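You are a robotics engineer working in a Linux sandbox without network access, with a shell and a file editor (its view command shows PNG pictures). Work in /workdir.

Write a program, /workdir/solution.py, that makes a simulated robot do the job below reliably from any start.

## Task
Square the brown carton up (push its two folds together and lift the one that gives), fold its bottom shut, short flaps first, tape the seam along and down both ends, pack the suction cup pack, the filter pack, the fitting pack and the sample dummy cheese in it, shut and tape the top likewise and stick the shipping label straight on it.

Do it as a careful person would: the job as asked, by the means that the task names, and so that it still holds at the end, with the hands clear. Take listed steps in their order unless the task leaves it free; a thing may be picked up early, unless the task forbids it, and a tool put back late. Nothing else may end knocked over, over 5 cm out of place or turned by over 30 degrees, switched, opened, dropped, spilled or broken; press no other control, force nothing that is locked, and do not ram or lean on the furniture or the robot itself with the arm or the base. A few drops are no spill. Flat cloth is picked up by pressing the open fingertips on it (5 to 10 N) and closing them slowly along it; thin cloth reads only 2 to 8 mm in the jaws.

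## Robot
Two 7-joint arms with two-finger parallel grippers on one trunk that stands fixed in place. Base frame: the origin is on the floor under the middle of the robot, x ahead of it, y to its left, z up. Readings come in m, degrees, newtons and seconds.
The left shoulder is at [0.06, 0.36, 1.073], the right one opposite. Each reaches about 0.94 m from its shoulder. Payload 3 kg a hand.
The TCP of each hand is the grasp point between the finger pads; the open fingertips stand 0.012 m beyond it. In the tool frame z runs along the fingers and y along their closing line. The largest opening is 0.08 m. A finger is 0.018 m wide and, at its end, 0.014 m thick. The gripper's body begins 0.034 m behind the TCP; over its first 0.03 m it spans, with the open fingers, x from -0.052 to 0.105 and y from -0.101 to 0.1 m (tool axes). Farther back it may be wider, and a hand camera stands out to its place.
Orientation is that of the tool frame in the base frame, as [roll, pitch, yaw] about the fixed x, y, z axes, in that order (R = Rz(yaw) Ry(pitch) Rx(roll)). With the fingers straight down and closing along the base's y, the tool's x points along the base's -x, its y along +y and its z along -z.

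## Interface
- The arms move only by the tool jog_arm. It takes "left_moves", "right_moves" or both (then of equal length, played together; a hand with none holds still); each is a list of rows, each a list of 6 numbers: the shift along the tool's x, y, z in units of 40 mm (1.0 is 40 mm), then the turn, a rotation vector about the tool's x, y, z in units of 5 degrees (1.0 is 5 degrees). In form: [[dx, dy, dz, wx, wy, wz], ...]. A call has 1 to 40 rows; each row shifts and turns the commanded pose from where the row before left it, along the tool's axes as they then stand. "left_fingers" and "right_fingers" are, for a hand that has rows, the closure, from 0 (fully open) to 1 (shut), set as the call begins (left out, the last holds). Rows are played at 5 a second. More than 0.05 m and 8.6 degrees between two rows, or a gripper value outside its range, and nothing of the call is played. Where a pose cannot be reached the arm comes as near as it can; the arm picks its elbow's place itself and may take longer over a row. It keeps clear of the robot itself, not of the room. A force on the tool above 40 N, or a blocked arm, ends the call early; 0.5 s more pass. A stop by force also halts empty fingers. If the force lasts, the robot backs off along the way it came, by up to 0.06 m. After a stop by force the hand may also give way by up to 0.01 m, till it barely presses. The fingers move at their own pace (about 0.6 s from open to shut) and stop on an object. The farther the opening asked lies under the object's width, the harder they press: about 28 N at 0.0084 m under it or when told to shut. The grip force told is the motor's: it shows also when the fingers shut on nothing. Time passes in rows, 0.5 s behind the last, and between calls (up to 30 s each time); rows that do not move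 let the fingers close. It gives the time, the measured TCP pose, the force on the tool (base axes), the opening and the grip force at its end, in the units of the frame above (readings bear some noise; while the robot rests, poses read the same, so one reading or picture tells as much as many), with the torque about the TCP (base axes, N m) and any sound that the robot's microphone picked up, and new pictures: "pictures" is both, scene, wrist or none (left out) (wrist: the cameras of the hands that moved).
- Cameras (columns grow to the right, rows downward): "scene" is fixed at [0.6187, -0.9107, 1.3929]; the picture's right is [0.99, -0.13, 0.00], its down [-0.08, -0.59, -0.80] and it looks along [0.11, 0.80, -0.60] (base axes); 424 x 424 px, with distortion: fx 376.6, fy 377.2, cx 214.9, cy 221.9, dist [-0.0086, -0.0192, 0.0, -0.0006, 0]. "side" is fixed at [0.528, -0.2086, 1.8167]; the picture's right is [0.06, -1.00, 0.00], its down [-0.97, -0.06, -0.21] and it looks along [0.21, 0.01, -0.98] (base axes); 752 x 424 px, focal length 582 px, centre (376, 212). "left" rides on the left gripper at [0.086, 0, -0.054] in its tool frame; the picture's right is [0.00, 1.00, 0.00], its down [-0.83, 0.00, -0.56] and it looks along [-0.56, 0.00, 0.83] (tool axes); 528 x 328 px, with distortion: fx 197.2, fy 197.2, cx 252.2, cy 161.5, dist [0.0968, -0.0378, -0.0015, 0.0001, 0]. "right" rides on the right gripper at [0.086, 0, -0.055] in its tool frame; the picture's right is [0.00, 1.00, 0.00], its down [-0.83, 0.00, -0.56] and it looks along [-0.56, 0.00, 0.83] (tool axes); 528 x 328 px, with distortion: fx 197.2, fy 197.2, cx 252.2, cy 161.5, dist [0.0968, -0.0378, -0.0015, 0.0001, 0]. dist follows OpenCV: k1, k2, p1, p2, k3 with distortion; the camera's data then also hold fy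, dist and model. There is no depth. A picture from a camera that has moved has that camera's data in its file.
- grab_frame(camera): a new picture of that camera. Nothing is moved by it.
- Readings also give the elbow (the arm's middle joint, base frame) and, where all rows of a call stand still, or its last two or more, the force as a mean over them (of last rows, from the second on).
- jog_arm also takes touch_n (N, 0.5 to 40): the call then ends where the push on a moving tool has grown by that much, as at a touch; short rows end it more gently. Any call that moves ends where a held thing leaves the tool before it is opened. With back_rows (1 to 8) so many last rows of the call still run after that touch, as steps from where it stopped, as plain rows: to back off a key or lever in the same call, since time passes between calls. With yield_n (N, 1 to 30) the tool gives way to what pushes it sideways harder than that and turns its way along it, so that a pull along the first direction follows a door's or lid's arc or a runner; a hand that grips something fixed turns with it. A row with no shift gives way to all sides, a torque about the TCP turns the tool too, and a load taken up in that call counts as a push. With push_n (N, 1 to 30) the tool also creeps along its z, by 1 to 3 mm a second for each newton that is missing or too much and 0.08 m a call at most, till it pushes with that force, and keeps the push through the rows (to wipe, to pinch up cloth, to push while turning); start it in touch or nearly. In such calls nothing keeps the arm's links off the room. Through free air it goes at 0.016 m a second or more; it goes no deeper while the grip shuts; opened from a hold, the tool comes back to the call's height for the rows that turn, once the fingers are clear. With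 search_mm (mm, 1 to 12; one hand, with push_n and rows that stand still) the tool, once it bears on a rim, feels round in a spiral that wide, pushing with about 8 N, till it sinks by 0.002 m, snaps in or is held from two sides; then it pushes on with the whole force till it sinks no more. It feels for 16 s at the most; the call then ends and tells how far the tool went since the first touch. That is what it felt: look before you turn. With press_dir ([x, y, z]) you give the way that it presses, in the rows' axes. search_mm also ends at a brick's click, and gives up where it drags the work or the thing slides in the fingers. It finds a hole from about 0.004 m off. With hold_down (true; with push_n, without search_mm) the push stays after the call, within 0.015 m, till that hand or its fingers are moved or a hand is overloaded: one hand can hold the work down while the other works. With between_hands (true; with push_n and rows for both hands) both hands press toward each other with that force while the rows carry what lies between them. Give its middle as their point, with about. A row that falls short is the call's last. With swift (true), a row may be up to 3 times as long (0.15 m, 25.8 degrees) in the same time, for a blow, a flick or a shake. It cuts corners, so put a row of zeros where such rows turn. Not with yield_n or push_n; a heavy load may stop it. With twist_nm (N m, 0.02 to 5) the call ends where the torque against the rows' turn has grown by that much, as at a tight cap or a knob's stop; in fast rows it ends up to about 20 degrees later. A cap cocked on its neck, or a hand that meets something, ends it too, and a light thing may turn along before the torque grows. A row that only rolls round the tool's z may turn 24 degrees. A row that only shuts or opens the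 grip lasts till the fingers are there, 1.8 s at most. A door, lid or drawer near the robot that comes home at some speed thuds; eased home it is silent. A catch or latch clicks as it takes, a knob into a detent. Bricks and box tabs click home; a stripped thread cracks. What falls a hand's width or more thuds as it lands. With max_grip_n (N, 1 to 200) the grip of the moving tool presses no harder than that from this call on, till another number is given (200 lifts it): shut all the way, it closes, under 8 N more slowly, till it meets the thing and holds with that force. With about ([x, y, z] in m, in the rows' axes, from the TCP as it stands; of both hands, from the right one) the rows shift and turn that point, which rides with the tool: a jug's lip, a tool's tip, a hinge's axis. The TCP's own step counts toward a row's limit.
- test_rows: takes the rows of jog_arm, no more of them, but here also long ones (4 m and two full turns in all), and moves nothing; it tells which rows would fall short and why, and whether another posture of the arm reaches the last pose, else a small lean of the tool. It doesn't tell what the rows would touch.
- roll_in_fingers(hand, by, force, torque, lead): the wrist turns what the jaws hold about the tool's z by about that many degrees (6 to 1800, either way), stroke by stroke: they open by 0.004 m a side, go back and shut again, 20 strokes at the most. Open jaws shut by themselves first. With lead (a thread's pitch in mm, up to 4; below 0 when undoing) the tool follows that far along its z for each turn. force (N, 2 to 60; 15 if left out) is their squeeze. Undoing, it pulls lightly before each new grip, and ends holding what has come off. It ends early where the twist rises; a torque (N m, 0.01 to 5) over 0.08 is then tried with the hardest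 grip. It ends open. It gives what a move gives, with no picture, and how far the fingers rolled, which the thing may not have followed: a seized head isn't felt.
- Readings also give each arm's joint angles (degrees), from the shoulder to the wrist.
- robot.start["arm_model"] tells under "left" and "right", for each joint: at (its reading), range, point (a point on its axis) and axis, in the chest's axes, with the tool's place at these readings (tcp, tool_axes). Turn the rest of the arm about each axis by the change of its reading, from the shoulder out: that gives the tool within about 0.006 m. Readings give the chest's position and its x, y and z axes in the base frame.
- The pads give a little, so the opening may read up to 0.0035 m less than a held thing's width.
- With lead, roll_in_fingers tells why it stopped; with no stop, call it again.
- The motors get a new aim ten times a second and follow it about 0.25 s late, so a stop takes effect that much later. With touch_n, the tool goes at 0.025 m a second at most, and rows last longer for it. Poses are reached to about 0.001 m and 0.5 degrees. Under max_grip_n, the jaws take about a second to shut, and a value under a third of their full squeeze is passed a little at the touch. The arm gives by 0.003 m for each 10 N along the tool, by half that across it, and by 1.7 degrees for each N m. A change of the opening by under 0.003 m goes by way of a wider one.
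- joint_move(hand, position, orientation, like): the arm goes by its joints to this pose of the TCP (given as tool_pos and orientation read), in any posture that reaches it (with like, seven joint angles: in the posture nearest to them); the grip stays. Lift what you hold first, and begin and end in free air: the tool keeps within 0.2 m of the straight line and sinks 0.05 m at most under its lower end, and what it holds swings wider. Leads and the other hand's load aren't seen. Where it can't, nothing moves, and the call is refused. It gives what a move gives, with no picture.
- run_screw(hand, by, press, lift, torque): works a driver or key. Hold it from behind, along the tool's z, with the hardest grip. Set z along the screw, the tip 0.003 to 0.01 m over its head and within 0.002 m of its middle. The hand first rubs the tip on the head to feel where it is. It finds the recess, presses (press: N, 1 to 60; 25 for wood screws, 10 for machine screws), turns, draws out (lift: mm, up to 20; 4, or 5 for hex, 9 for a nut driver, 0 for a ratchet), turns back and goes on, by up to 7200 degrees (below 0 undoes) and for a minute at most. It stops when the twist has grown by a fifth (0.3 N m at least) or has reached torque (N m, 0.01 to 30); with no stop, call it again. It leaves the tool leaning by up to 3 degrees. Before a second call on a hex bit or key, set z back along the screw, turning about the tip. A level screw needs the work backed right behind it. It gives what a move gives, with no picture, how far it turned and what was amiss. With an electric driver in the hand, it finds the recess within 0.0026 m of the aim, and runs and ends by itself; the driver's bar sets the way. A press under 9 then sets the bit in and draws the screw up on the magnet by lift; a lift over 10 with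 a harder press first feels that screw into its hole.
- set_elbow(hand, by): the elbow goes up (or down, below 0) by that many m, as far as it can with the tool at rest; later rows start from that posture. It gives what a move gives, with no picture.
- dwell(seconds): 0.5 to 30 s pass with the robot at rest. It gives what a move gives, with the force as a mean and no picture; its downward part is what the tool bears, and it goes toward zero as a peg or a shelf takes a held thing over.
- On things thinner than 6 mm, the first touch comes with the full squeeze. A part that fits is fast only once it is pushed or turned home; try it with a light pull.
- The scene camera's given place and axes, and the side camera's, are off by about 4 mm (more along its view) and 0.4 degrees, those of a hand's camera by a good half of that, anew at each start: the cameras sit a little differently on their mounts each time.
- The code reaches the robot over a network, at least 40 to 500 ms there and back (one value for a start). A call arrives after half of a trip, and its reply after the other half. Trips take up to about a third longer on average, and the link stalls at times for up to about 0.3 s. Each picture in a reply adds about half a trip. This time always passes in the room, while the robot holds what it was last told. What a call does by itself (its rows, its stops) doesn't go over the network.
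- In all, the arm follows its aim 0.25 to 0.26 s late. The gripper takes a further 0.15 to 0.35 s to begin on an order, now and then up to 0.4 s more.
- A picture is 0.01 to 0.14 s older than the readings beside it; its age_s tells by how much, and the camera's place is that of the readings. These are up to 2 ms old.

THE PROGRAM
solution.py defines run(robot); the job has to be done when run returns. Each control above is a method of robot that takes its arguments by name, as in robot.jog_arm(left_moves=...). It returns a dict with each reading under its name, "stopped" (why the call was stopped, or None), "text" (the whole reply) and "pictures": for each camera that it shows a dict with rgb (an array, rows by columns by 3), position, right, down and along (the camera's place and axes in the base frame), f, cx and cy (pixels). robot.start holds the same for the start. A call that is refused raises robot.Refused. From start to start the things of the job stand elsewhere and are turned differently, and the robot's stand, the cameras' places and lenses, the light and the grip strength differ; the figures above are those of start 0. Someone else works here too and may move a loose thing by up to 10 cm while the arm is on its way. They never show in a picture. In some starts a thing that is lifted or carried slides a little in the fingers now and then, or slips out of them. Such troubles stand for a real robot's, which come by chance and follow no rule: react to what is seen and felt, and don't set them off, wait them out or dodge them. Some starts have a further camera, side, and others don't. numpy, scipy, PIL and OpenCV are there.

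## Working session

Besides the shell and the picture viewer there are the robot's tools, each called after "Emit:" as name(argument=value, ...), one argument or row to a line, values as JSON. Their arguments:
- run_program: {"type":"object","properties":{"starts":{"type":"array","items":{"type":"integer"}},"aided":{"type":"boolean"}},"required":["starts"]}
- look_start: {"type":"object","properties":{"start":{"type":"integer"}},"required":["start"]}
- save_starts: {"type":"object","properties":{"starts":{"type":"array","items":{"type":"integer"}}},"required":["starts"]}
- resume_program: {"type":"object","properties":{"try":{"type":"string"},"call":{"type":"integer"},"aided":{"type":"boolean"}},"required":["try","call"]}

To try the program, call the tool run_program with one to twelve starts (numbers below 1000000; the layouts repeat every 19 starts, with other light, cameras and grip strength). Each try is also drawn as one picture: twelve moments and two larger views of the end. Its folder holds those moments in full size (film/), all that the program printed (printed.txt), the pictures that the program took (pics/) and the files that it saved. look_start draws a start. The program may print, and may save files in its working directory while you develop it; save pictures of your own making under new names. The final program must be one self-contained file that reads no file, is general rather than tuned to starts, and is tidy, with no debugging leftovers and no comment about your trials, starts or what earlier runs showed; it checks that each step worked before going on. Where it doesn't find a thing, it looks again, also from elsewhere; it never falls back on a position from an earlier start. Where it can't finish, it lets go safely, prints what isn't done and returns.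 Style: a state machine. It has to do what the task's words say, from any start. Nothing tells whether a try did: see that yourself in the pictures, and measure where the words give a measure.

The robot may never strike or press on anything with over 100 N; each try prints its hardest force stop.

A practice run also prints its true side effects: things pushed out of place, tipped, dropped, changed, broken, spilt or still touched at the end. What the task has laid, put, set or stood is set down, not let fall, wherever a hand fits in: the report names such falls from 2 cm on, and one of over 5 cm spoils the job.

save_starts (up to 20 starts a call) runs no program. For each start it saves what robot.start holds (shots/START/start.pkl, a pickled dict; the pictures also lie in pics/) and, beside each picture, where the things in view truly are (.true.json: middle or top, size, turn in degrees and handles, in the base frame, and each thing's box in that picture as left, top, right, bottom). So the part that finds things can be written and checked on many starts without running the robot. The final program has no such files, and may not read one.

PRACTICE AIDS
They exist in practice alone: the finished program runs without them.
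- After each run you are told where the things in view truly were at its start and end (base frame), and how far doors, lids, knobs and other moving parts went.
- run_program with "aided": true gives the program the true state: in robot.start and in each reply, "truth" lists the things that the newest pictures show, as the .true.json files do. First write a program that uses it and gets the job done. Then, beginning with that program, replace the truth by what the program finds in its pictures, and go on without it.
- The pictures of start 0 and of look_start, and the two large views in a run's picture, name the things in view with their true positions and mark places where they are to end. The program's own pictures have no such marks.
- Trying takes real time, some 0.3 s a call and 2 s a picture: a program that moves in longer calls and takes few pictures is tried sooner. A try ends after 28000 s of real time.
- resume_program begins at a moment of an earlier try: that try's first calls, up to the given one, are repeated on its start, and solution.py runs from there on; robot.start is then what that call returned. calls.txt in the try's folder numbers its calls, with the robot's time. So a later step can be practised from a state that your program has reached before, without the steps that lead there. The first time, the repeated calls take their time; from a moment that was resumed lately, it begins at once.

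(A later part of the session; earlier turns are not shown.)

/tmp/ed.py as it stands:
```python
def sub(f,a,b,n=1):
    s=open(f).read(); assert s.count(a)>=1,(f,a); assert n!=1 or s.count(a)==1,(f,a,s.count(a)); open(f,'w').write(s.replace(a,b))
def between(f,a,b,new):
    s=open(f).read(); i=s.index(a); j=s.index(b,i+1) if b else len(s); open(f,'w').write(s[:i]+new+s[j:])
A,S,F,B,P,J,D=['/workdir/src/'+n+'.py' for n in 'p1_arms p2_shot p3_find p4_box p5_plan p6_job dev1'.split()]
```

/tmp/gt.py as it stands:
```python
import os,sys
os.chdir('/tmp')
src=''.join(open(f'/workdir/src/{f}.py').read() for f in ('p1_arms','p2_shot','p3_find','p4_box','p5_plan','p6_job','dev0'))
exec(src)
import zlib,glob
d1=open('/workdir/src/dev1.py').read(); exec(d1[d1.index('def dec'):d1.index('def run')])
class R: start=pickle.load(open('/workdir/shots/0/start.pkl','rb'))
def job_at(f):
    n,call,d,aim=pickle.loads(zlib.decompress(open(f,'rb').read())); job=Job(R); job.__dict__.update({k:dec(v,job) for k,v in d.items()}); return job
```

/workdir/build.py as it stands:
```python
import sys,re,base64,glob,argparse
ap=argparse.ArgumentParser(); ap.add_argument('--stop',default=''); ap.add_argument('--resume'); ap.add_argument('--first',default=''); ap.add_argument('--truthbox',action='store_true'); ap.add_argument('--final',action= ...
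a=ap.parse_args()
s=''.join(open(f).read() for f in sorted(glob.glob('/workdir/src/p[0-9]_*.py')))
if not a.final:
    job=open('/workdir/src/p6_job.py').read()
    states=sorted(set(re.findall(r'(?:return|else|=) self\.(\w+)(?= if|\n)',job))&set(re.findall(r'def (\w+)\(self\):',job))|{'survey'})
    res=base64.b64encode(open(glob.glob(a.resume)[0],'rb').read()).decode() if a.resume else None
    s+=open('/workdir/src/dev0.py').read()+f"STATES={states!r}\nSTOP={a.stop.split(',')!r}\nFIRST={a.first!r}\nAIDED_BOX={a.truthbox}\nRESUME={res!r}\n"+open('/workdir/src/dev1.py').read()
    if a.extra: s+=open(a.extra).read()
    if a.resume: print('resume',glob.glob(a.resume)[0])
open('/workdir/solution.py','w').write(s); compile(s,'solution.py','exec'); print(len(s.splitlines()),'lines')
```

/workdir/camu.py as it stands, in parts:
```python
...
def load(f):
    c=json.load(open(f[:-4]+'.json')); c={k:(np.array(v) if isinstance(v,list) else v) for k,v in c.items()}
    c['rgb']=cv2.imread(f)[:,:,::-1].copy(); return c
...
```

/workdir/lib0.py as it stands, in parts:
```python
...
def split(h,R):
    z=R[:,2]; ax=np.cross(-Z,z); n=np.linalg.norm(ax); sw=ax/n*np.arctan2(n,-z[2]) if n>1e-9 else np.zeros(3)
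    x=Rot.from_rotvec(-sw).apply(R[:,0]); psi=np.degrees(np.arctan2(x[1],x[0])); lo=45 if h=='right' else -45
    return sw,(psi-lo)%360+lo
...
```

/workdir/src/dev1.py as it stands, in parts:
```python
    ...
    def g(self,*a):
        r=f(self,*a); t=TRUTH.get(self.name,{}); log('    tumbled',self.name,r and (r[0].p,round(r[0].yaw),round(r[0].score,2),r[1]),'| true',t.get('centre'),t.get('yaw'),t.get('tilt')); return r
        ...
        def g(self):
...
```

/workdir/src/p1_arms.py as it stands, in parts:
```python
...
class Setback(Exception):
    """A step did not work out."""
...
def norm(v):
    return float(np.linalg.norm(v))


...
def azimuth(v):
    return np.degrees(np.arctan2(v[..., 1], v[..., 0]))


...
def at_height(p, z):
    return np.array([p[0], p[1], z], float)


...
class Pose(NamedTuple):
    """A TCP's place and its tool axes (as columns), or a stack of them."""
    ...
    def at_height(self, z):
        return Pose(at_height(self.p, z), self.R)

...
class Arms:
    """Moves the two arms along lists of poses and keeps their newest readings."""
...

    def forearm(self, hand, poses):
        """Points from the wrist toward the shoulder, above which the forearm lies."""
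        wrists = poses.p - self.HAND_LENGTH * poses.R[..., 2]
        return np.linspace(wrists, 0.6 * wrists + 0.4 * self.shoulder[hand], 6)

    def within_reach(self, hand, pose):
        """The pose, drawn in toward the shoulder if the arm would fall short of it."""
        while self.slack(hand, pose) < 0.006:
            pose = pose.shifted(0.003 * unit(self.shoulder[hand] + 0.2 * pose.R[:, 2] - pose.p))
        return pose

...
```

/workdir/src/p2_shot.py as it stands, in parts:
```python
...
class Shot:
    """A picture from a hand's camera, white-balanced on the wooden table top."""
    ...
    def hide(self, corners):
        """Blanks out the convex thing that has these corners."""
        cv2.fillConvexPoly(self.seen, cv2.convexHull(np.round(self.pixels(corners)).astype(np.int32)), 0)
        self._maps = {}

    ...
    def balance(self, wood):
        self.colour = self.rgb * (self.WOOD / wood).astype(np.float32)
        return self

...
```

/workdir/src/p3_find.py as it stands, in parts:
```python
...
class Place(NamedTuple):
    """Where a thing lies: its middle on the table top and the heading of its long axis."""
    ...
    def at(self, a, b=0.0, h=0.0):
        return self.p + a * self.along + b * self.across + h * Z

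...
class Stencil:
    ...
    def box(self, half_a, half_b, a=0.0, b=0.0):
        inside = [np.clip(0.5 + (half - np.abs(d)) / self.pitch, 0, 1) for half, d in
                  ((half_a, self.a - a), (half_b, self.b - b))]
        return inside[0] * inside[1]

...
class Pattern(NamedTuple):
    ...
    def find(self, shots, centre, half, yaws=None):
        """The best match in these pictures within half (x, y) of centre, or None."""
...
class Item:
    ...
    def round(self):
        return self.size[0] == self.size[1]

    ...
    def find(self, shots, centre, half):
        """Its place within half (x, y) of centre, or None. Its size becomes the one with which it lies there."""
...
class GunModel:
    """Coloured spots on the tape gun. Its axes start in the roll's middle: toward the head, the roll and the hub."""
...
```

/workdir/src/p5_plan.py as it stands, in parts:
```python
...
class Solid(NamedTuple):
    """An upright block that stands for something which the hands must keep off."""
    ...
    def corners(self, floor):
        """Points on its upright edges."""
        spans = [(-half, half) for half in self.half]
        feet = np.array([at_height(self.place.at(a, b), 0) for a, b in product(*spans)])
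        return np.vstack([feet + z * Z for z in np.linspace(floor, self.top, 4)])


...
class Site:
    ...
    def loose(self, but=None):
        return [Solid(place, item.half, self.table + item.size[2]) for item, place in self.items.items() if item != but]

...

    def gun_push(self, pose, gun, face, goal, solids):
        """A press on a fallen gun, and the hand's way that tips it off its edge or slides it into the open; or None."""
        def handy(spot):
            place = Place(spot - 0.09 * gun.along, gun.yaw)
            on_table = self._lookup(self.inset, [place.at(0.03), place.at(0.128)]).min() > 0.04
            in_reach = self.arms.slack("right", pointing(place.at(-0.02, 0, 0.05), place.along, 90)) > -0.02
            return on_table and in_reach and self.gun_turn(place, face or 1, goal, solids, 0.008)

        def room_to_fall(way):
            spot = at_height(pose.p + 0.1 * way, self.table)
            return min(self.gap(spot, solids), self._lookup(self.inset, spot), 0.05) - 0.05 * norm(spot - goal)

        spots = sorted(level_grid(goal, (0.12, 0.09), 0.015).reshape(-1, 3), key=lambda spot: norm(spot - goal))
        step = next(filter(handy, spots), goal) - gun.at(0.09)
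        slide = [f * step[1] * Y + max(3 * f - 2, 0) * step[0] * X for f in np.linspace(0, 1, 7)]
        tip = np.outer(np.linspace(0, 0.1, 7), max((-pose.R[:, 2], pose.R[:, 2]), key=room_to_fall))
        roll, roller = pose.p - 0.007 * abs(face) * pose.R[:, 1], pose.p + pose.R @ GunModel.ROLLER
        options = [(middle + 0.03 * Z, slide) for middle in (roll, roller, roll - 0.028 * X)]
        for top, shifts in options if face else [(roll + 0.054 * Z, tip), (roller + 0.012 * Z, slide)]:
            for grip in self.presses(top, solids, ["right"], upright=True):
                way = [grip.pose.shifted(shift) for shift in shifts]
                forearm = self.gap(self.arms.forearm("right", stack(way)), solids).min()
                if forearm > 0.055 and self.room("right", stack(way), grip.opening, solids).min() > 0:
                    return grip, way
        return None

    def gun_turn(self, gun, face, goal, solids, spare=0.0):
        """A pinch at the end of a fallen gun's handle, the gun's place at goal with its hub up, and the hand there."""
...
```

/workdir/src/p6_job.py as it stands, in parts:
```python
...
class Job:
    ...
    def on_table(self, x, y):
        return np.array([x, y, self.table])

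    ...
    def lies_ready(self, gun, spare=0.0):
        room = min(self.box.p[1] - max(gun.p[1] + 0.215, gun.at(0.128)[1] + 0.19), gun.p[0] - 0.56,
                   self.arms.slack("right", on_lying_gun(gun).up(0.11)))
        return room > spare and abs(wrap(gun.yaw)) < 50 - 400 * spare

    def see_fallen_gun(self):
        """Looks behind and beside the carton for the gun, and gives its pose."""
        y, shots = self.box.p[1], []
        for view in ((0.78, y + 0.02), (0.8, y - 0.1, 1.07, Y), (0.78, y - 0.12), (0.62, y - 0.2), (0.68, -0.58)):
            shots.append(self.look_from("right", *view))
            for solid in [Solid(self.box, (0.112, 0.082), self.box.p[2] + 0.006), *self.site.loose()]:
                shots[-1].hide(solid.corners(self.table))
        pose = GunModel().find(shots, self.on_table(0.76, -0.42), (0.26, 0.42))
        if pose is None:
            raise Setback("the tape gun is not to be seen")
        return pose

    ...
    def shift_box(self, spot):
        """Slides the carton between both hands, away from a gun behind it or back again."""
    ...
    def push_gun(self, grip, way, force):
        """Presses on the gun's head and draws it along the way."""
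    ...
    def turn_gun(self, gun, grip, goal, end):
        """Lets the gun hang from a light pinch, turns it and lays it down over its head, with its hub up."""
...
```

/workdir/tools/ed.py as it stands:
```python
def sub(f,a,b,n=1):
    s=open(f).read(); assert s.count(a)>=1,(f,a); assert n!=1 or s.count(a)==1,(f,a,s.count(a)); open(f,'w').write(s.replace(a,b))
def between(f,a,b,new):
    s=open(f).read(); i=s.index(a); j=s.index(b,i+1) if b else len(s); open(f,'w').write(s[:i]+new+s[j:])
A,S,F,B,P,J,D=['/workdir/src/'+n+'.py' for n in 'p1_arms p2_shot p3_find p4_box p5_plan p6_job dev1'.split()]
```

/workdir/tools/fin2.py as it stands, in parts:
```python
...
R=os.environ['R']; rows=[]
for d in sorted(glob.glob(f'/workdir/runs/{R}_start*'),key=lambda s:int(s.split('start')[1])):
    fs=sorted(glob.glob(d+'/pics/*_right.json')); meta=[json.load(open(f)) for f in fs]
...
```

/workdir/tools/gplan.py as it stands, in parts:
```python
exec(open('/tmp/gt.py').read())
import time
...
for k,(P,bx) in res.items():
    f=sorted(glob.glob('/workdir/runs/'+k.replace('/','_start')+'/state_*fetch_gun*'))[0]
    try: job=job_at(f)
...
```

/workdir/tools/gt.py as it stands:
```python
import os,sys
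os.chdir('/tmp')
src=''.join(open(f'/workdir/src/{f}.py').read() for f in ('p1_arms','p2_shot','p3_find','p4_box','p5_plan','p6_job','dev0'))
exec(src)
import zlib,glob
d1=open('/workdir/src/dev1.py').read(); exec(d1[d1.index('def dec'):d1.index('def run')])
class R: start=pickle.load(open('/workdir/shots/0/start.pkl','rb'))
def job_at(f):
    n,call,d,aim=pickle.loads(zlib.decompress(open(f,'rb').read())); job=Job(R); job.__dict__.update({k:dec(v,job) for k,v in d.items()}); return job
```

```bash
cd /workdir && grep -n "class GunModel" -A16 src/p3_find.py; grep -n "def work_zone" -A12 src/p5_plan.py; grep -n "def work_spot" -A16 src/p5_plan.py; grep -n "def _ranked" -A14 src/p5_plan.py; cat > /tmp/x.py <<'EOF'
exec(open('/tmp/gt.py').read())
P=builtins.print
import re
out=[]
for r in '065_start129 067_start144 073_start180 080_start196 081_start201 095_start227 095_start229 095_start232 099_start251 099_start252 099_start255'.split():
    d='/workdir/runs/'+r
    for f in sorted(glob.glob(d+'/state_*fetch_gun*')):
        job=job_at(f); call=int(f.split('state_')[1][:3])
        fs=[(g,pickle.load(open(g,'rb'))) for g in sorted(glob.glob(d+'/shot_*right.pkl')) if int(g.split('shot_')[1][:3])>call]
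        ps=[p for g,p in fs if 'see_fallen_gun' in p['caller']][:5]
        if len(ps)<5: continue
        shots=[]
        job.box=Place(*ps[0]['extra']['box'])
        for p in ps:
            p=dict(p); p['rgb']=cv2.imdecode(p['rgb'],1); s=Shot(p,Pose(*p['tool']),p['mount']).balance(p['wood']); shots.append(s)
            for solid in [Solid(job.box,(0.112,0.082),job.box.p[2]+0.006),*job.site.loose()]: s.hide(solid.corners(job.table))
        pose=GunModel().find(shots,job.on_table(0.76,-0.42),(0.26,0.42))
        P(r,call,job.box.p.round(3),'edge %.3f'%job.site.edge,pose and (pose.p.round(3),round(azimuth(pose.R[:,0])),round(pose.R[2,2])),flush=True)
        if pose: out.append((f,tuple(job.box),tuple(pose)))
pickle.dump(out,open('/tmp/falls.pkl','wb'))
EOF
timeout 560 python3 - < /tmp/x.py
```

```text
242:class GunModel:
243-    """Coloured spots on the tape gun. Its axes start in the roll's middle: toward the head, the roll and the hub."""
244-
245-    KINDS = ("orange", "blue", "plain")
246-    HANDLE, ROLLER = np.array([-0.128, -0.027, 0.0]), np.array([0.107, -0.06, 0.0])
247-    # The ways in which it can rest: the tilt of its hub's axis, and the range of its turn about that axis.
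248-    RESTS = ((0, 0, 0), (177, 0, 0), *((90, k, k + 90) for k in range(0, 360, 90)))
249-
250-    def __init__(self):
251-        rim = [0.054 * heading(k) + c * Z for k in range(0, 360, 20) for c in (-0.021, 0.021)]
252-        handle = [self.HANDLE + (a, 0, c) for a in np.linspace(-0.052, 0.052, 8) for c in (-0.01, 0.01)]
253-        nose = [self.ROLLER + (-0.6 * b, b, c) for b in (0, 0.022) for c in (-0.02, 0, 0.02)]
254-        plate = [(a, b, -0.029) for a in (-0.06, -0.02, 0.02) for b in (-0.034, 0.003)] + [(0.08, -0.047, -0.029)]
255-        spots = [(p, unit(at_height(p, 0)), "orange") for p in rim] + [(p, -Z, "plain") for p in plate]
256-        spots += [(p, 0 * Z, "blue") for p in handle] + [(p, 0 * Z, "orange") for p in nose]
257-        for (radius, kind), k, side in product(((0.046, "orange"), (0.028, "blue")), range(0, 360, 30), (1, -1)):
258-            if side > 0 or radius * sin(k) > 0.02:
198:    def work_zone(self, box, sheet):
199-        """The part of the table that squaring, standing up and shutting the carton need."""
200-        tall = self.table + 1
201-        return [block(box, (-0.2, 0.2), (-0.2, 0.165), tall),
202-                block(sheet, (-0.195, 0.2), (-0.135, 0.135), tall),
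203-                block(sheet, (-0.225, 0.0), (-0.065, 0.065), tall),
204-                block(sheet, (-0.2, 0.0), (-0.3, -0.1), tall)]
205-
206-    def _ranked(self, options, solids):
207-        """The grips out of these (cost, grip) that fit and haven't proved blocked, best first."""
208-        options, ranked = [option for option in options if not any(map(option[1].resembles, self.blocked))], []
209-        for hand, opening in sorted({(grip.hand, grip.opening) for _, grip in options}):
210-            group = [(cost, grip) for cost, grip in options if (grip.hand, grip.opening) == (hand, opening)]
156:    def work_spot(self):
157-        """Where the carton is to stand, its seam pointing at the robot."""
158-        def cost(box):
159-            points = np.vstack([footprint(box, (-0.11, 0.11), (-0.15, 0.15)),
160-                                footprint(box, (-0.12, 0.08), (0.15, 0.2)),
161-                                footprint(box, (-0.11, 0.11), (-0.2, -0.15)),
162-                                footprint(box, (0.11, 0.17), (-0.06, 0.08))]) + 0.03 * Z
163-            return self.crowding(points, 0.015) + 400 * (2 * (box.p[0] - 0.7) ** 2 + (box.p[1] + 0.21) ** 2)
164-        near = max(0.69, self.edge + 0.1)
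165-        return min((Place(np.array([x, y, self.table]), 0.0) for x in near + np.arange(0, 0.031, 0.005)
166-                    for y in np.arange(-0.25, -0.169, 0.005)), key=cost)
167-
168-    def squaring_spot(self):
169-        """Where the flat carton is to lie so that each hand can get at one of its folds."""
170-        def cost(sheet):
171-            points = np.vstack([footprint(sheet, *self.SHEET),
172-                                footprint(sheet, (-0.23, -0.18), (-0.1, 0.1)) + 0.045 * Z,
206:    def _ranked(self, options, solids):
207-        """The grips out of these (cost, grip) that fit and haven't proved blocked, best first."""
208-        options, ranked = [option for option in options if not any(map(option[1].resembles, self.blocked))], []
209-        for hand, opening in sorted({(grip.hand, grip.opening) for _, grip in options}):
210-            group = [(cost, grip) for cost, grip in options if (grip.hand, grip.opening) == (hand, opening)]
211-            poses = stack([grip.pose for _, grip in group])
212-            rooms, margins = self.room(hand, poses, opening, solids), self.arms.roll_margin(hand, poses)
213-            ranked += [(cost - 1500 * min(room, 0.012) - 0.05 * min(margin, 90), grip)
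214-                       for (cost, grip), room, margin in zip(group, rooms, margins) if room > 0]
215-        return [grip for _, grip in sorted(ranked, key=lambda pair: pair[0])]
216-
217-    def pinches(self, item, solids):
218-        """Ways for either hand to pinch an item where it lies."""
219-        place, options = self.items[item], []
220-        if item.on_end:
065_start129 335 [ 0.681 -0.21   0.838] edge 0.530 (array([ 0.865, -0.305,  0.77 ]), 33, -1)
065_start129 356 [ 0.681 -0.21   0.838] edge 0.530 (array([ 0.762, -0.575,  0.77 ]), 31, -1)
065_start129 378 [ 0.68  -0.21   0.838] edge 0.530 (array([ 0.771, -0.567,  0.767]), -26, 1)
067_start144 152 [ 0.679 -0.21   0.912] edge 0.530 (array([ 0.896, -0.306,  0.77 ]), 18, -1)
067_start144 173 [ 0.684 -0.198  0.912] edge 0.530 (array([ 0.765, -0.585,  0.77 ]), 16, -1)
067_start144 196 [ 0.684 -0.198  0.912] edge 0.530 (array([ 0.769, -0.554,  0.767]), -25, 1)
073_start180 95 [ 0.684 -0.191  0.912] edge 0.530 (array([ 0.965, -0.387,  0.77 ]), -78, -1)
073_start180 114 [ 0.639 -0.192  0.912] edge 0.530 (array([ 0.963, -0.387,  0.77 ]), -80, -1)
073_start180 129 [ 0.639 -0.192  0.912] edge 0.530 (array([ 0.963, -0.388,  0.77 ]), -80, -1)
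073_start180 144 [ 0.639 -0.192  0.912] edge 0.530 (array([ 0.963, -0.388,  0.77 ]), -80, -1)
073_start180 158 [ 0.639 -0.192  0.912] edge 0.530 (array([ 0.963, -0.388,  0.77 ]), -80, -1)
080_start196 165 [ 0.677 -0.186  0.912] edge 0.525 (array([ 0.718, -0.319,  0.767]), -167, 1)
080_start196 184 [ 0.678 -0.186  0.912] edge 0.525 (array([ 0.633, -0.584,  0.767]), -157, 1)
080_start196 206 [ 0.678 -0.186  0.912] edge 0.525 (array([ 0.762, -0.54 ,  0.767]), -25, 1)
081_start201 346 [ 0.689 -0.21   0.838] edge 0.530 (array([ 0.831, -0.336,  0.77 ]), 24, -1)
081_start201 367 [ 0.689 -0.21   0.838] edge 0.530 (array([ 0.76 , -0.584,  0.77 ]), 23, -1)
081_start201 389 [ 0.689 -0.21   0.838] edge 0.530 (array([ 0.77 , -0.567,  0.767]), -27, 1)
095_start227 271 [ 0.692 -0.212  0.838] edge 0.530 (array([ 0.77 , -0.407,  0.767]), -28, 1)
095_start227 292 [ 0.691 -0.212  0.838] edge 0.530 (array([ 0.764, -0.566,  0.767]), -28, 1)
095_start229 170 [ 0.688 -0.154  0.912] edge 0.530 (array([ 0.759, -0.303,  0.767]), -166, 1)
095_start229 191 [ 0.688 -0.154  0.912] edge 0.530 (array([ 0.63 , -0.552,  0.767]), -161, 1)
095_start229 214 [ 0.688 -0.154  0.912] edge 0.530 (array([ 0.768, -0.51 ,  0.767]), -25, 1)
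095_start232 152 [ 0.702 -0.208  0.912] edge 0.580 (array([ 0.891, -0.397,  0.795]), 170, 0)
095_start232 171 [ 0.702 -0.208  0.912] edge 0.580 (array([ 0.913, -0.475,  0.799]), 173, 0)
095_start232 189 [ 0.702 -0.208  0.912] edge 0.580 (array([ 0.894, -0.564,  0.77 ]), -171, -1)
095_start232 207 [ 0.702 -0.208  0.912] edge 0.580 (array([ 0.629, -0.475,  0.77 ]), -169, -1)
095_start232 229 [ 0.702 -0.207  0.912] edge 0.580 (array([ 0.781, -0.543,  0.767]), -1, 1)
095_start232 417 [ 0.688 -0.213  0.838] edge 0.580 (array([ 0.783, -0.386,  0.767]), -26, 1)
095_start232 438 [ 0.688 -0.213  0.838] edge 0.580 (array([ 0.785, -0.568,  0.767]), -29, 1)
099_start251 117 [ 0.69  -0.208  0.912] edge 0.580 (array([ 0.811, -0.326,  0.767]), -151, 1)
099_start251 138 [ 0.69  -0.208  0.912] edge 0.580 (array([ 0.664, -0.615,  0.767]), -147, 1)
099_start251 160 [ 0.69  -0.208  0.912] edge 0.580 (array([ 0.787, -0.562,  0.767]), -26, 1)
099_start251 241 [ 0.691 -0.201  0.912] edge 0.580 (array([ 0.94, -0.39,  0.77]), -95, -1)
099_start251 261 [ 0.69  -0.192  0.912] edge 0.580 (array([ 0.719, -0.597,  0.77 ]), -96, -1)
099_start251 283 [ 0.69  -0.192  0.912] edge 0.580 (array([ 0.785, -0.53 ,  0.767]), -1, 1)
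099_start252 332 [ 0.677 -0.207  0.838] edge 0.570 (array([ 0.82 , -0.351,  0.794]), -174, 0)
099_start252 353 [ 0.677 -0.207  0.838] edge 0.570 (array([ 0.832, -0.381,  0.794]), -178, 0)
099_start252 371 [ 0.677 -0.207  0.838] edge 0.570 (array([ 0.816, -0.405,  0.77 ]), -145, -1)
099_start252 389 [ 0.677 -0.207  0.838] edge 0.570 (array([ 0.653, -0.554,  0.769]), -137, -1)
099_start252 411 [ 0.677 -0.207  0.838] edge 0.570 (array([ 0.777, -0.543,  0.767]), -1, 1)
099_start255 139 [ 0.678 -0.21   0.912] edge 0.510 (array([ 0.95 , -0.195,  0.794]), -162, 0)
099_start255 158 [ 0.665 -0.255  0.912] edge 0.510 (array([ 0.965, -0.2  ,  0.794]), -158, 0)
099_start255 174 [ 0.665 -0.254  0.912] edge 0.510 (array([ 0.961, -0.201,  0.794]), -158, 0)
099_start255 188 [ 0.665 -0.254  0.912] edge 0.510 (array([ 0.96 , -0.2  ,  0.795]), -157, 0)
```

```bash
cd /workdir && nproc && cat > /tmp/x.py <<'EOF'
exec(open('/tmp/ed.py').read())
between(A,'''    def forearm(self, hand, poses):''','''    def within_reach''','''    def forearm(self, hand, poses):
        """Points from the wrist, which lies beside the hand's axis, toward the shoulder. The forearm is above them."""
        z = poses.R[..., 2]
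        back = self.shoulder[hand] - poses.p
        back -= z * np.sum(back * z, axis=-1, keepdims=True)
        wrists = poses.p - self.HAND_LENGTH * z + self.WRIST_OFFSET * back / np.linalg.norm(back, axis=-1)[:, None]
        return np.linspace(wrists, 0.6 * wrists + 0.4 * self.shoulder[hand], 6)

''')
sub(P,"def gun_push(self, pose, gun, face, goal, solids):","def gun_push(self, pose, gun, face, goal, solids, draw_in=False):")
sub(P,'''        tip = np.outer(''','''        if draw_in:
            slide = np.outer(np.linspace(0, 0.08, 7), -X)
        tip = np.outer(''')
EOF
python3 - < /tmp/x.py; cat > /tmp/y.py <<'EOF'
exec(open('/tmp/gt.py').read())
P=builtins.print
from multiprocessing import Pool
falls=pickle.load(open('/tmp/falls.pkl','rb'))
new=Arms.forearm
def old(self,hand,poses):
    w=poses.p-self.HAND_LENGTH*poses.R[...,2]; return np.linspace(w,.6*w+.4*self.shoulder[hand],6)
def one(k):
    f,box,pose=falls[k]; job=job_at(f); box=job.box=Place(*box); pose=Pose(*pose); site=copy(job.site); site.gun=None
    gun=Place(at_height(pose.p+pose.R@GunModel.HANDLE,job.table),azimuth(pose.R[:,0])); face=round(pose.R[2,2])
    if face>0 and job.lies_ready(gun,spare=.012): return ''
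    goal=job.on_table(max(.72,site.edge+.16),box.p[1]-.36)
    def sol(place,h): return site.loose()+[Solid(place,(.11,.08),box.p[2]+h)]
    if face and norm(gun.at(.09)-goal)<.17 and site.gun_turn(gun,face,goal,sol(box,.055)): return ''
    s='%s %s %s f%d up%d:'%(f.split('/')[3],f.split('state_')[1][:3],pose.p[:2].round(3),face,job.upright)
    for name,fa,place,h,di in (('old',old,box,.03,0),('new',new,box,.045,0),('in',new,Place(job.spot.at(-.06),0),.045,0),('left',new,Place(job.spot.at(-.06,.08),0),.045,0),('pull',new,box,.045,1),('aside',new,Place(job.spot.at(-.06,-.15),0),.045,1)):
        Arms.forearm=fa; r=site.gun_push(pose,gun,face,goal,sol(place,h),di)
        s+=' %s=%s'%(name,r and '%d/%.2f'%(round(np.degrees(np.arccos(-r[0].pose.R[2,2]))),norm((r[0].pose.tip-pose.p)[:2])))
    return s
import multiprocessing as mp
with mp.get_context('fork').Pool(4) as p:
    for s in p.imap(one,range(len(falls))):
        if s: P(s,flush=True)
EOF
time timeout 560 python3 - < /tmp/y.py
```

```text
2
065_start129 335 [ 0.865 -0.305] f-1 up1: old=12/0.02 new=12/0.02 in=12/0.02 left=12/0.02 pull=None aside=32/0.13
067_start144 152 [ 0.896 -0.306] f-1 up0: old=22/0.02 new=12/0.03 in=44/0.01 left=22/0.01 pull=None aside=None
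073_start180 095 [ 0.965 -0.387] f-1 up0: old=44/0.02 new=44/0.02 in=44/0.02 left=44/0.02 pull=32/0.01 aside=None
073_start180 114 [ 0.963 -0.387] f-1 up0: old=44/0.02 new=44/0.02 in=44/0.02 left=44/0.02 pull=32/0.01 aside=None
073_start180 129 [ 0.963 -0.388] f-1 up0: old=44/0.02 new=44/0.02 in=44/0.02 left=44/0.02 pull=32/0.01 aside=None
073_start180 144 [ 0.963 -0.388] f-1 up0: old=44/0.02 new=44/0.02 in=44/0.02 left=44/0.02 pull=32/0.01 aside=None
073_start180 158 [ 0.963 -0.388] f-1 up0: old=44/0.02 new=44/0.02 in=44/0.02 left=44/0.02 pull=32/0.01 aside=None
080_start196 165 [ 0.718 -0.319] f1 up0: old=32/0.01 new=32/0.01 in=None left=0/0.01 pull=32/0.01 aside=32/0.12
081_start201 346 [ 0.831 -0.336] f-1 up1: old=12/0.02 new=12/0.02 in=0/0.01 left=0/0.01 pull=32/0.01 aside=22/0.13
095_start227 271 [ 0.77  -0.407] f1 up1: old=0/0.01 new=0/0.01 in=0/0.01 left=0/0.01 pull=0/0.01 aside=0/0.12
095_start229 170 [ 0.759 -0.303] f1 up0: old=0/0.01 new=0/0.01 in=None left=0/0.01 pull=22/0.02 aside=None
095_start232 152 [ 0.891 -0.397] f0 up0: old=12/0.01 new=12/0.01 in=12/0.01 left=12/0.01 pull=12/0.01 aside=12/0.01
095_start232 171 [ 0.913 -0.475] f0 up0: old=32/0.02 new=32/0.02 in=32/0.02 left=32/0.02 pull=32/0.02 aside=32/0.02
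095_start232 189 [ 0.894 -0.564] f-1 up0: old=32/0.02 new=32/0.02 in=32/0.02 left=32/0.02 pull=32/0.02 aside=32/0.01
095_start232 417 [ 0.783 -0.386] f1 up1: old=0/0.01 new=0/0.01 in=0/0.01 left=0/0.01 pull=0/0.01 aside=12/0.12
099_start251 117 [ 0.811 -0.326] f1 up0: old=22/0.02 new=22/0.02 in=0/0.01 left=0/0.01 pull=32/0.01 aside=None
099_start251 241 [ 0.94 -0.39] f-1 up0: old=32/0.02 new=32/0.02 in=32/0.02 left=32/0.02 pull=44/0.02 aside=None
099_start252 332 [ 0.82  -0.351] f0 up1: old=0/0.00 new=0/0.00 in=0/0.00 left=0/0.00 pull=0/0.00 aside=0/0.00
099_start252 353 [ 0.832 -0.381] f0 up1: old=0/0.00 new=0/0.00 in=0/0.00 left=0/0.00 pull=0/0.00 aside=0/0.00
099_start252 371 [ 0.816 -0.405] f-1 up1: old=0/0.01 new=0/0.01 in=0/0.01 left=0/0.01 pull=0/0.01 aside=0/0.12
099_start255 139 [ 0.95  -0.195] f0 up0: old=44/0.01 new=None in=0/0.12 left=0/0.12 pull=None aside=22/0.11
099_start255 158 [ 0.965 -0.2  ] f0 up0: old=None new=None in=12/0.10 left=12/0.14 pull=None aside=44/0.11
099_start255 174 [ 0.961 -0.201] f0 up0: old=None new=None in=12/0.11 left=12/0.14 pull=None aside=44/0.11
099_start255 188 [ 0.96 -0.2 ] f0 up0: old=None new=None in=12/0.11 left=12/0.14 pull=None aside=44/0.11
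real	2m44.975s
user	4m16.642s
sys	0m0.434s
```

```bash
cd /workdir && cp src_bak_099/p5_plan.py src/p5_plan.py && cat > /tmp/x.py <<'EOF'
exec(open('/tmp/ed.py').read())
between(J,'''        solids = site.loose() + [Solid(box, (0.11, 0.08), box.p[2] + 0.03)]''','''    def shift_box''','''
        def solids(carton):
            return site.loose() + [Solid(carton, (0.11, 0.08), box.p[2] + 0.045)]

        goal = self.on_table(max(0.72, site.edge + 0.16), min(box.p[1], self.spot.p[1]) - 0.36)
        turn = face and norm(gun.at(0.09) - goal) < 0.17 and site.gun_turn(gun, face, goal, solids(box))
        if turn:
            return self.turn_gun(gun, *turn)
        push = site.gun_push(pose, gun, face, goal, solids(box))
        if push:
            return self.push_gun(*push, 10 if face else 6)
        for spot in (self.spot.at(-0.06), self.spot.at(-0.06, 0.07)):
            if norm((spot - box.p)[:2]) > 0.02 and site.gun_push(pose, gun, face, goal, solids(Place(spot, 0.0))):
                return self.shift_box(spot)
        raise Setback("the right hand can't get at the fallen tape gun")

''')
EOF
python3 - < /tmp/x.py; awk 'length>120' src/p*.py; python3 build.py --resume 'runs/099_start255/state_139*' --stop turn_over
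```

```text
resume runs/099_start255/state_139_fetch_gun.pkl
2535 lines
```

Emit:
resume_program(
  try="099_start255",
  call=139,
)

```text
start 255: the program ran to its end; ended at 623 s after 92 calls; force stops 0; side effects: none; picture: runs/100_start255/film.png
truly, at the start (base frame, m): brown carton middle [0.665, -0.262, 0.742], turned -52.0 degrees; suction cup pack middle [0.64, 0.188, 0.758], turned -123.0 degrees; brown carton inside top [0.631, -0.287, 0.818], turned -52.0 degrees; filter pack middle [0.684, 0.03, 0.76], turned 83.0 degrees; fitting pack middle [0.778, 0.196, 0.754], turned 148.0 degrees; sample dummy cheese middle [0.794, -0.097, 0.758], turned 168.0 degrees; shipping label middle [0.852, 0.049, 0.815], turned -98.0 degrees; brown carton left bottom flap middle [0.581, -0.288, 0.748], turned to 0.0 degrees (shut 90.0, open 0.0); brown carton front bottom flap middle [0.596, -0.314, 0.742], turned to 0.0 degrees (shut 90.0, open 0.0); brown carton left wall middle [0.646, -0.238, 0.748], turned to 2.0 degrees (shut 90.0, open 0.0); brown carton back bottom flap middle [0.688, -0.433, 0.751], turned to 0.0 degrees (shut 90.0, open 0.0); brown carton back wall middle [0.756, -0.38, 0.751], turned to 178.0 degrees (shut 90.0, open 0.0); brown carton left top flap middle [0.712, -0.187, 0.748], turned to 0.0 degrees (shut 90.0, open 0.0); brown carton front top flap middle [0.733, -0.209, 0.742], turned to 0.0 degrees (shut 90.0, open 0.0); brown carton back top flap middle [0.824, -0.328, 0.751], turned to 0.0 degrees (shut 90.0, open 0.0)
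truly, at the end (base frame, m): brown carton middle [0.646, -0.287, 0.864], turned 0.0 degrees; suction cup pack middle [0.64, 0.188, 0.758], turned -123.0 degrees; brown carton inside top [0.646, -0.21, 0.906], turned 0.0 degrees; filter pack middle [0.685, 0.085, 0.76], turned 121.0 degrees; fitting pack middle [0.778, 0.196, 0.754], turned 148.0 degrees; sample dummy cheese middle [0.589, 0.036, 0.758], turned 161.0 degrees; shipping label middle [0.852, 0.049, 0.815], turned -98.0 degrees; brown carton front bottom flap middle [0.646, -0.261, 0.94], turned to 43.7 degrees (shut 90.0, open 0.0); brown carton back bottom flap middle [0.646, -0.159, 0.94], turned to 43.0 degrees (shut 90.0, open 0.0); brown carton back wall middle [0.646, -0.133, 0.864], turned to 90.1 degrees (shut 90.0, open 0.0); label feeder middle [0.878, 0.045, 0.777], turned -98.0 degrees; brown carton left bottom flap middle [0.577, -0.21, 0.911], turned to 86.4 degrees (shut 90.0, open 0.0); brown carton front top flap middle [0.646, -0.287, 0.778], turned to 0.6 degrees (shut 90.0, open 0.0); brown carton back top flap middle [0.646, -0.134, 0.778], turned to 1.0 degrees (shut 90.0, open 0.0)
truly, parts that move: brown carton left bottom flap turns from 90 (shut) to 0 (open) degrees: 0 at the start, -5.8 to 106.7 on the way, 86.4 at the end; brown carton front bottom flap turns from 90 (shut) to 0 (open) degrees: 0 at the start, -106.9 to 90.3 on the way, 43.7 at the end; brown carton left wall turns from 90 (shut) to 0 (open) degrees: 2 at the start, 2 to 135 on the way, 89.9 at the end; brown carton back bottom flap turns from 90 (shut) to 0 (open) degrees: 0 at the start, -109.6 to 90.3 on the way, 43 at the end; brown carton back wall turns from 90 (shut) to 0 (open) degrees: 178 at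 the start, 45 to 178 on the way, 90.1 at the end; brown carton left top flap turns from 90 (shut) to 0 (open) degrees: 0 at the start, 0 to 0 on the way, 0 at the end; brown carton front top flap turns from 90 (shut) to 0 (open) degrees: 0 at the start, -0.5 to 1.4 on the way, 0.6 at the end; brown carton back top flap turns from 90 (shut) to 0 (open) degrees: 0 at the start, -0.1 to 2.4 on the way, 1 at the end
fetch_gun: the tape gun's head is not to be felt
fetch_gun: the tape gun's head is not to be felt
fetch_gun: the tape gun's head is not to be felt
fetch_gun: the tape gun's head is not to be felt
Not done: shut and tape its bottom; pack the suction cup pack; pack the filter pack; pack the fitting pack; pack the sample dummy cheese; shut and tape its top; stick the label on; put the tape gun back
```

```bash
cd /workdir; ls; cat runs/100_start255/log.txt | tail -80
```

```text
__pycache__
build.py
camu.py
e0.py
e1.py
exp_square.py
k1.py
kin.py
l.sh
layouts.py
lg.sh
lib0.py
mont.py
pics
runs
shots
solution.py
solution_066.py
solution_075.py
solution_082.py
solution_096.py
src
src_bak_0200
src_bak_0300
src_bak_0330
src_bak_0410
src_bak_0510
src_bak_0610
src_bak_072
src_bak_075
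src_bak_0750
src_bak_081
src_bak_095
src_bak_099
src_bak_1245
src_bak_1330
src_bak_2330
start0
tools
v
vt.py
# 170 push_gun:2122 t=448 R[0.837 -0.236 0.813] F[-0.2 0.7 0.5] w0.0036 g0 q[-8 71 35 52 -36 66 -129]
PRINT fetch_gun: the tape gun's head is not to be felt
# 171 open_and_rise:1384 t=450 R[0.837 -0.236 0.812] F[-0.6 0.0 -0.4] w0.0237 g0 q[-8 71 35 51 -36 66 -129]
# 172 open_and_rise:1386 t=451 R[0.837 -0.235 0.867] F[-0.2 -0.6 0.0] w0.0237 g0 q[-9 66 36 53 -34 70 -129]
# 173 travel:1402 t=457 R[0.662 -0.601 1.082] F[0.0 0.4 0.5] w0.0237 g0 q[-32 28 16 76 -12 91 -16]
# 174 open_and_rise:1384 t=459 L[0.665 0.180 1.081] F[0.6 1.0 0.8] w0.0798 g0 q[18 24 -3 81 5 89 14]
STATE fetch_gun call 174 t=459 18:03:18 LF 0.8
# 175 travel:1402 t=462 R[0.648 -0.209 1.094] F[0.4 0.9 -0.2] w0.0801 g0 q[-11 22 29 87 -6 89 19]
# 176 look right ['see_box', 'look_from']
    box [ 0.644  -0.2096  0.912 ] yaw -0.5 skew 1.3 score 0.54 ajar 0.16999999999999998 0.018
    box [ 0.644  -0.2096  0.912 ] yaw -0.5 skew 1.3 score 0.54 ajar 0.16999999999999998 0.11
# 177 travel:1402 t=464 R[0.741 -0.199 1.071] F[1.2 -0.1 -0.3] w0.0801 g0 q[-1 46 25 52 -13 100 19]
# 178 look right ['see_fallen_gun', 'look_from']
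# 179 travel:1402 t=468 R[0.800 -0.307 1.082] F[0.2 -0.2 0.2] w0.0801 g0 q[-10 44 32 58 -36 88 -72]
# 180 look right ['see_fallen_gun', 'look_from']
# 181 travel:1402 t=472 R[0.756 -0.331 1.075] F[-0.7 -0.2 1.2] w0.0801 g0 q[-9 45 22 51 -13 101 8]
# 182 look right ['see_fallen_gun', 'look_from']
# 183 travel:1402 t=474 R[0.623 -0.410 1.082] F[0.6 0.1 -0.3] w0.0801 g0 q[-28 13 26 99 -6 84 -0]
# 184 look right ['see_fallen_gun', 'look_from']
# 185 travel:1402 t=478 R[0.683 -0.578 1.082] F[-0.7 -0.2 0.5] w0.0801 g0 q[-31 32 19 71 -13 93 -13]
# 186 look right ['see_fallen_gun', 'look_from']
    fallen gun ('roll', array([ 0.956, -0.195,  0.794]), 'handle', array([ 1.064, -0.165,  0.862]), -164, 0) None
# 187 travel:1402 t=490 R[0.522 -0.594 0.929] F[0.5 0.4 -0.3] w0.0048 g0 q[-58 8 31 133 -6 41 -173]
# 188 push_gun:2121 t=497 R[0.842 -0.230 0.930] F[0.7 -0.2 -0.3] w0.0048 g0 q[-2 61 25 47 -23 75 -133]
# 189 push_gun:2122 t=503 R[0.840 -0.228 0.814] F[-0.1 -0.5 -0.7] w0.0049 g0 q[-2 70 23 48 -24 66 -133]
PRINT fetch_gun: the tape gun's head is not to be felt
# 190 open_and_rise:1384 t=505 R[0.840 -0.228 0.814] F[-0.7 -0.5 0.8] w0.0252 g0 q[-2 70 23 48 -24 66 -133]
# 191 open_and_rise:1386 t=506 R[0.840 -0.228 0.869] F[0.2 0.2 1.4] w0.0252 g0 q[-2 65 24 50 -23 70 -133]
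# 192 travel:1402 t=512 R[0.662 -0.599 1.082] F[0.7 0.1 -0.6] w0.0252 g0 q[-21 28 2 76 -6 90 -19]
# 193 open_and_rise:1384 t=514 L[0.665 0.180 1.081] F[-0.6 -0.2 -0.5] w0.0798 g0 q[18 24 -3 81 5 89 14]
STATE fetch_gun call 193 t=514 18:03:46 LF -0.5
# 194 travel:1402 t=518 R[0.647 -0.210 1.093] F[-0.1 -0.1 -0.9] w0.0795 g0 q[2 20 14 87 -1 88 16]
# 195 look right ['see_box', 'look_from']
    box [ 0.644 -0.21   0.912] yaw -0.5 skew 1.3 score 0.55 ajar 0.16999999999999998 0.018
    box [ 0.644 -0.21   0.912] yaw -0.5 skew 1.3 score 0.55 ajar 0.16999999999999998 0.11
# 196 travel:1402 t=520 R[0.740 -0.200 1.071] F[0.6 0.1 0.4] w0.0795 g0 q[6 43 12 53 -5 99 16]
# 197 look right ['see_fallen_gun', 'look_from']
# 198 travel:1402 t=524 R[0.801 -0.306 1.081] F[0.0 -0.3 0.7] w0.0795 g0 q[-2 42 17 57 -26 86 -76]
# 199 look right ['see_fallen_gun', 'look_from']
# 200 travel:1402 t=528 R[0.757 -0.332 1.075] F[0.0 -1.1 1.4] w0.0795 g0 q[-4 43 11 52 -6 100 5]
# 201 look right ['see_fallen_gun', 'look_from']
# 202 travel:1402 t=531 R[0.624 -0.410 1.082] F[0.1 -0.4 -0.2] w0.0795 g0 q[-13 12 9 99 -3 84 -3]
# 203 look right ['see_fallen_gun', 'look_from']
# 204 travel:1402 t=534 R[0.683 -0.578 1.083] F[-0.1 0.5 0.1] w0.0795 g0 q[-20 31 3 71 -6 92 -17]
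# 205 look right ['see_fallen_gun', 'look_from']
    fallen gun ('roll', array([ 0.958, -0.197,  0.794]), 'handle', array([ 1.068, -0.169,  0.859]), -166, 0) None
# 206 travel:1402 t=545 R[0.520 -0.591 0.931] F[-0.2 0.2 -0.5] w0.0033 g0 q[-35 6 8 134 -1 40 -176]
# 207 push_gun:2121 t=552 R[0.838 -0.228 0.931] F[1.2 -0.2 0.1] w0.0033 g0 q[2 58 16 50 -14 73 -135]
# 208 push_gun:2122 t=558 R[0.841 -0.227 0.817] F[0.1 0.6 -0.2] w0.0033 g0 q[3 68 14 48 -15 65 -136]
PRINT fetch_gun: the tape gun's head is not to be felt
# 209 open_and_rise:1384 t=560 R[0.841 -0.227 0.816] F[-0.1 -0.1 0.9] w0.0233 g0 q[3 68 14 48 -15 65 -136]
# 210 open_and_rise:1386 t=561 R[0.841 -0.227 0.871] F[-0.2 -0.2 0.1] w0.0233 g0 q[2 63 15 50 -14 69 -136]
# 211 travel:1402 t=567 R[0.662 -0.599 1.083] F[-0.2 0.4 -0.1] w0.0233 g0 q[-12 28 -11 76 -0 90 -22]
# 212 open_and_rise:1384 t=568 L[0.665 0.180 1.081] F[-0.2 0.5 0.2] w0.0798 g0 q[18 24 -3 81 5 89 14]
STATE fetch_gun call 212 t=568 18:04:26 LF 0.2
# 213 travel:1402 t=573 R[0.646 -0.211 1.091] F[0.1 0.3 0.3] w0.0799 g0 q[12 19 2 88 2 88 13]
# 214 look right ['see_box', 'look_from']
    box [ 0.644 -0.21   0.912] yaw -0.5 skew 1.3 score 0.55 ajar 0.16999999999999998 0.018
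    box [ 0.644  -0.2104  0.912 ] yaw -0.5 skew 1.3 score 0.55 ajar 0.16999999999999998 0.11
# 215 travel:1402 t=576 R[0.740 -0.199 1.071] F[0.6 -0.3 -1.0] w0.0799 g0 q[11 43 2 53 2 99 13]
# 216 look right ['see_fallen_gun', 'look_from']
# 217 travel:1402 t=579 R[0.799 -0.307 1.081] F[0.3 0.5 -0.7] w0.0799 g0 q[4 41 8 58 -20 85 -78]
# 218 look right ['see_fallen_gun', 'look_from']
# 219 travel:1402 t=583 R[0.757 -0.331 1.075] F[-0.7 0.3 0.2] w0.0799 g0 q[3 42 -1 53 1 99 2]
# 220 look right ['see_fallen_gun', 'look_from']
# 221 travel:1402 t=586 R[0.623 -0.409 1.082] F[0.2 0.3 -0.7] w0.0799 g0 q[-2 12 -3 99 -0 84 -5]
# 222 look right ['see_fallen_gun', 'look_from']
# 223 travel:1402 t=588 R[0.684 -0.581 1.080] F[-0.2 -0.5 -0.8] w0.0799 g0 q[-12 32 -8 71 -1 92 -20]
# 224 look right ['see_fallen_gun', 'look_from']
    fallen gun ('roll', array([ 0.958, -0.195,  0.794]), 'handle', array([ 1.068, -0.169,  0.861]), -167, 0) None
# 225 travel:1402 t=600 R[0.521 -0.573 0.931] F[0.1 0.7 -0.2] w0.0041 g0 q[-23 5 -2 135 1 40 -176]
# 226 push_gun:2121 t=607 R[0.838 -0.224 0.929] F[0.2 -0.6 0.4] w0.0041 g0 q[7 58 6 50 -6 73 -138]
# 227 push_gun:2122 t=612 R[0.842 -0.221 0.816] F[-0.5 0.3 1.6] w0.0041 g0 q[7 69 6 46 -7 65 -138]
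PRINT fetch_gun: the tape gun's head is not to be felt
# 228 open_and_rise:1384 t=614 R[0.842 -0.221 0.816] F[0.1 0.8 0.1] w0.0242 g0 q[7 69 6 46 -7 65 -138]
# 229 open_and_rise:1386 t=616 R[0.838 -0.222 0.871] F[0.1 1.0 -0.1] w0.0242 g0 q[8 62 4 51 -4 67 -139]
# 230 travel:1402 t=621 R[0.663 -0.601 1.079] F[-0.4 -0.4 0.5] w0.0242 g0 q[-2 30 -25 76 6 90 -26]
# 231 open_and_rise:1384 t=623 L[0.665 0.180 1.081] F[0.0 0.4 0.8] w0.0798 g0 q[18 24 -3 81 5 89 14]
PRINT Not done: shut and tape its bottom; pack the suction cup pack; pack the filter pack; pack the fitting pack; pack the sample dummy cheese; shut and tape its top; stick the label on; put the tape gun back
END t=623 calls 231
```

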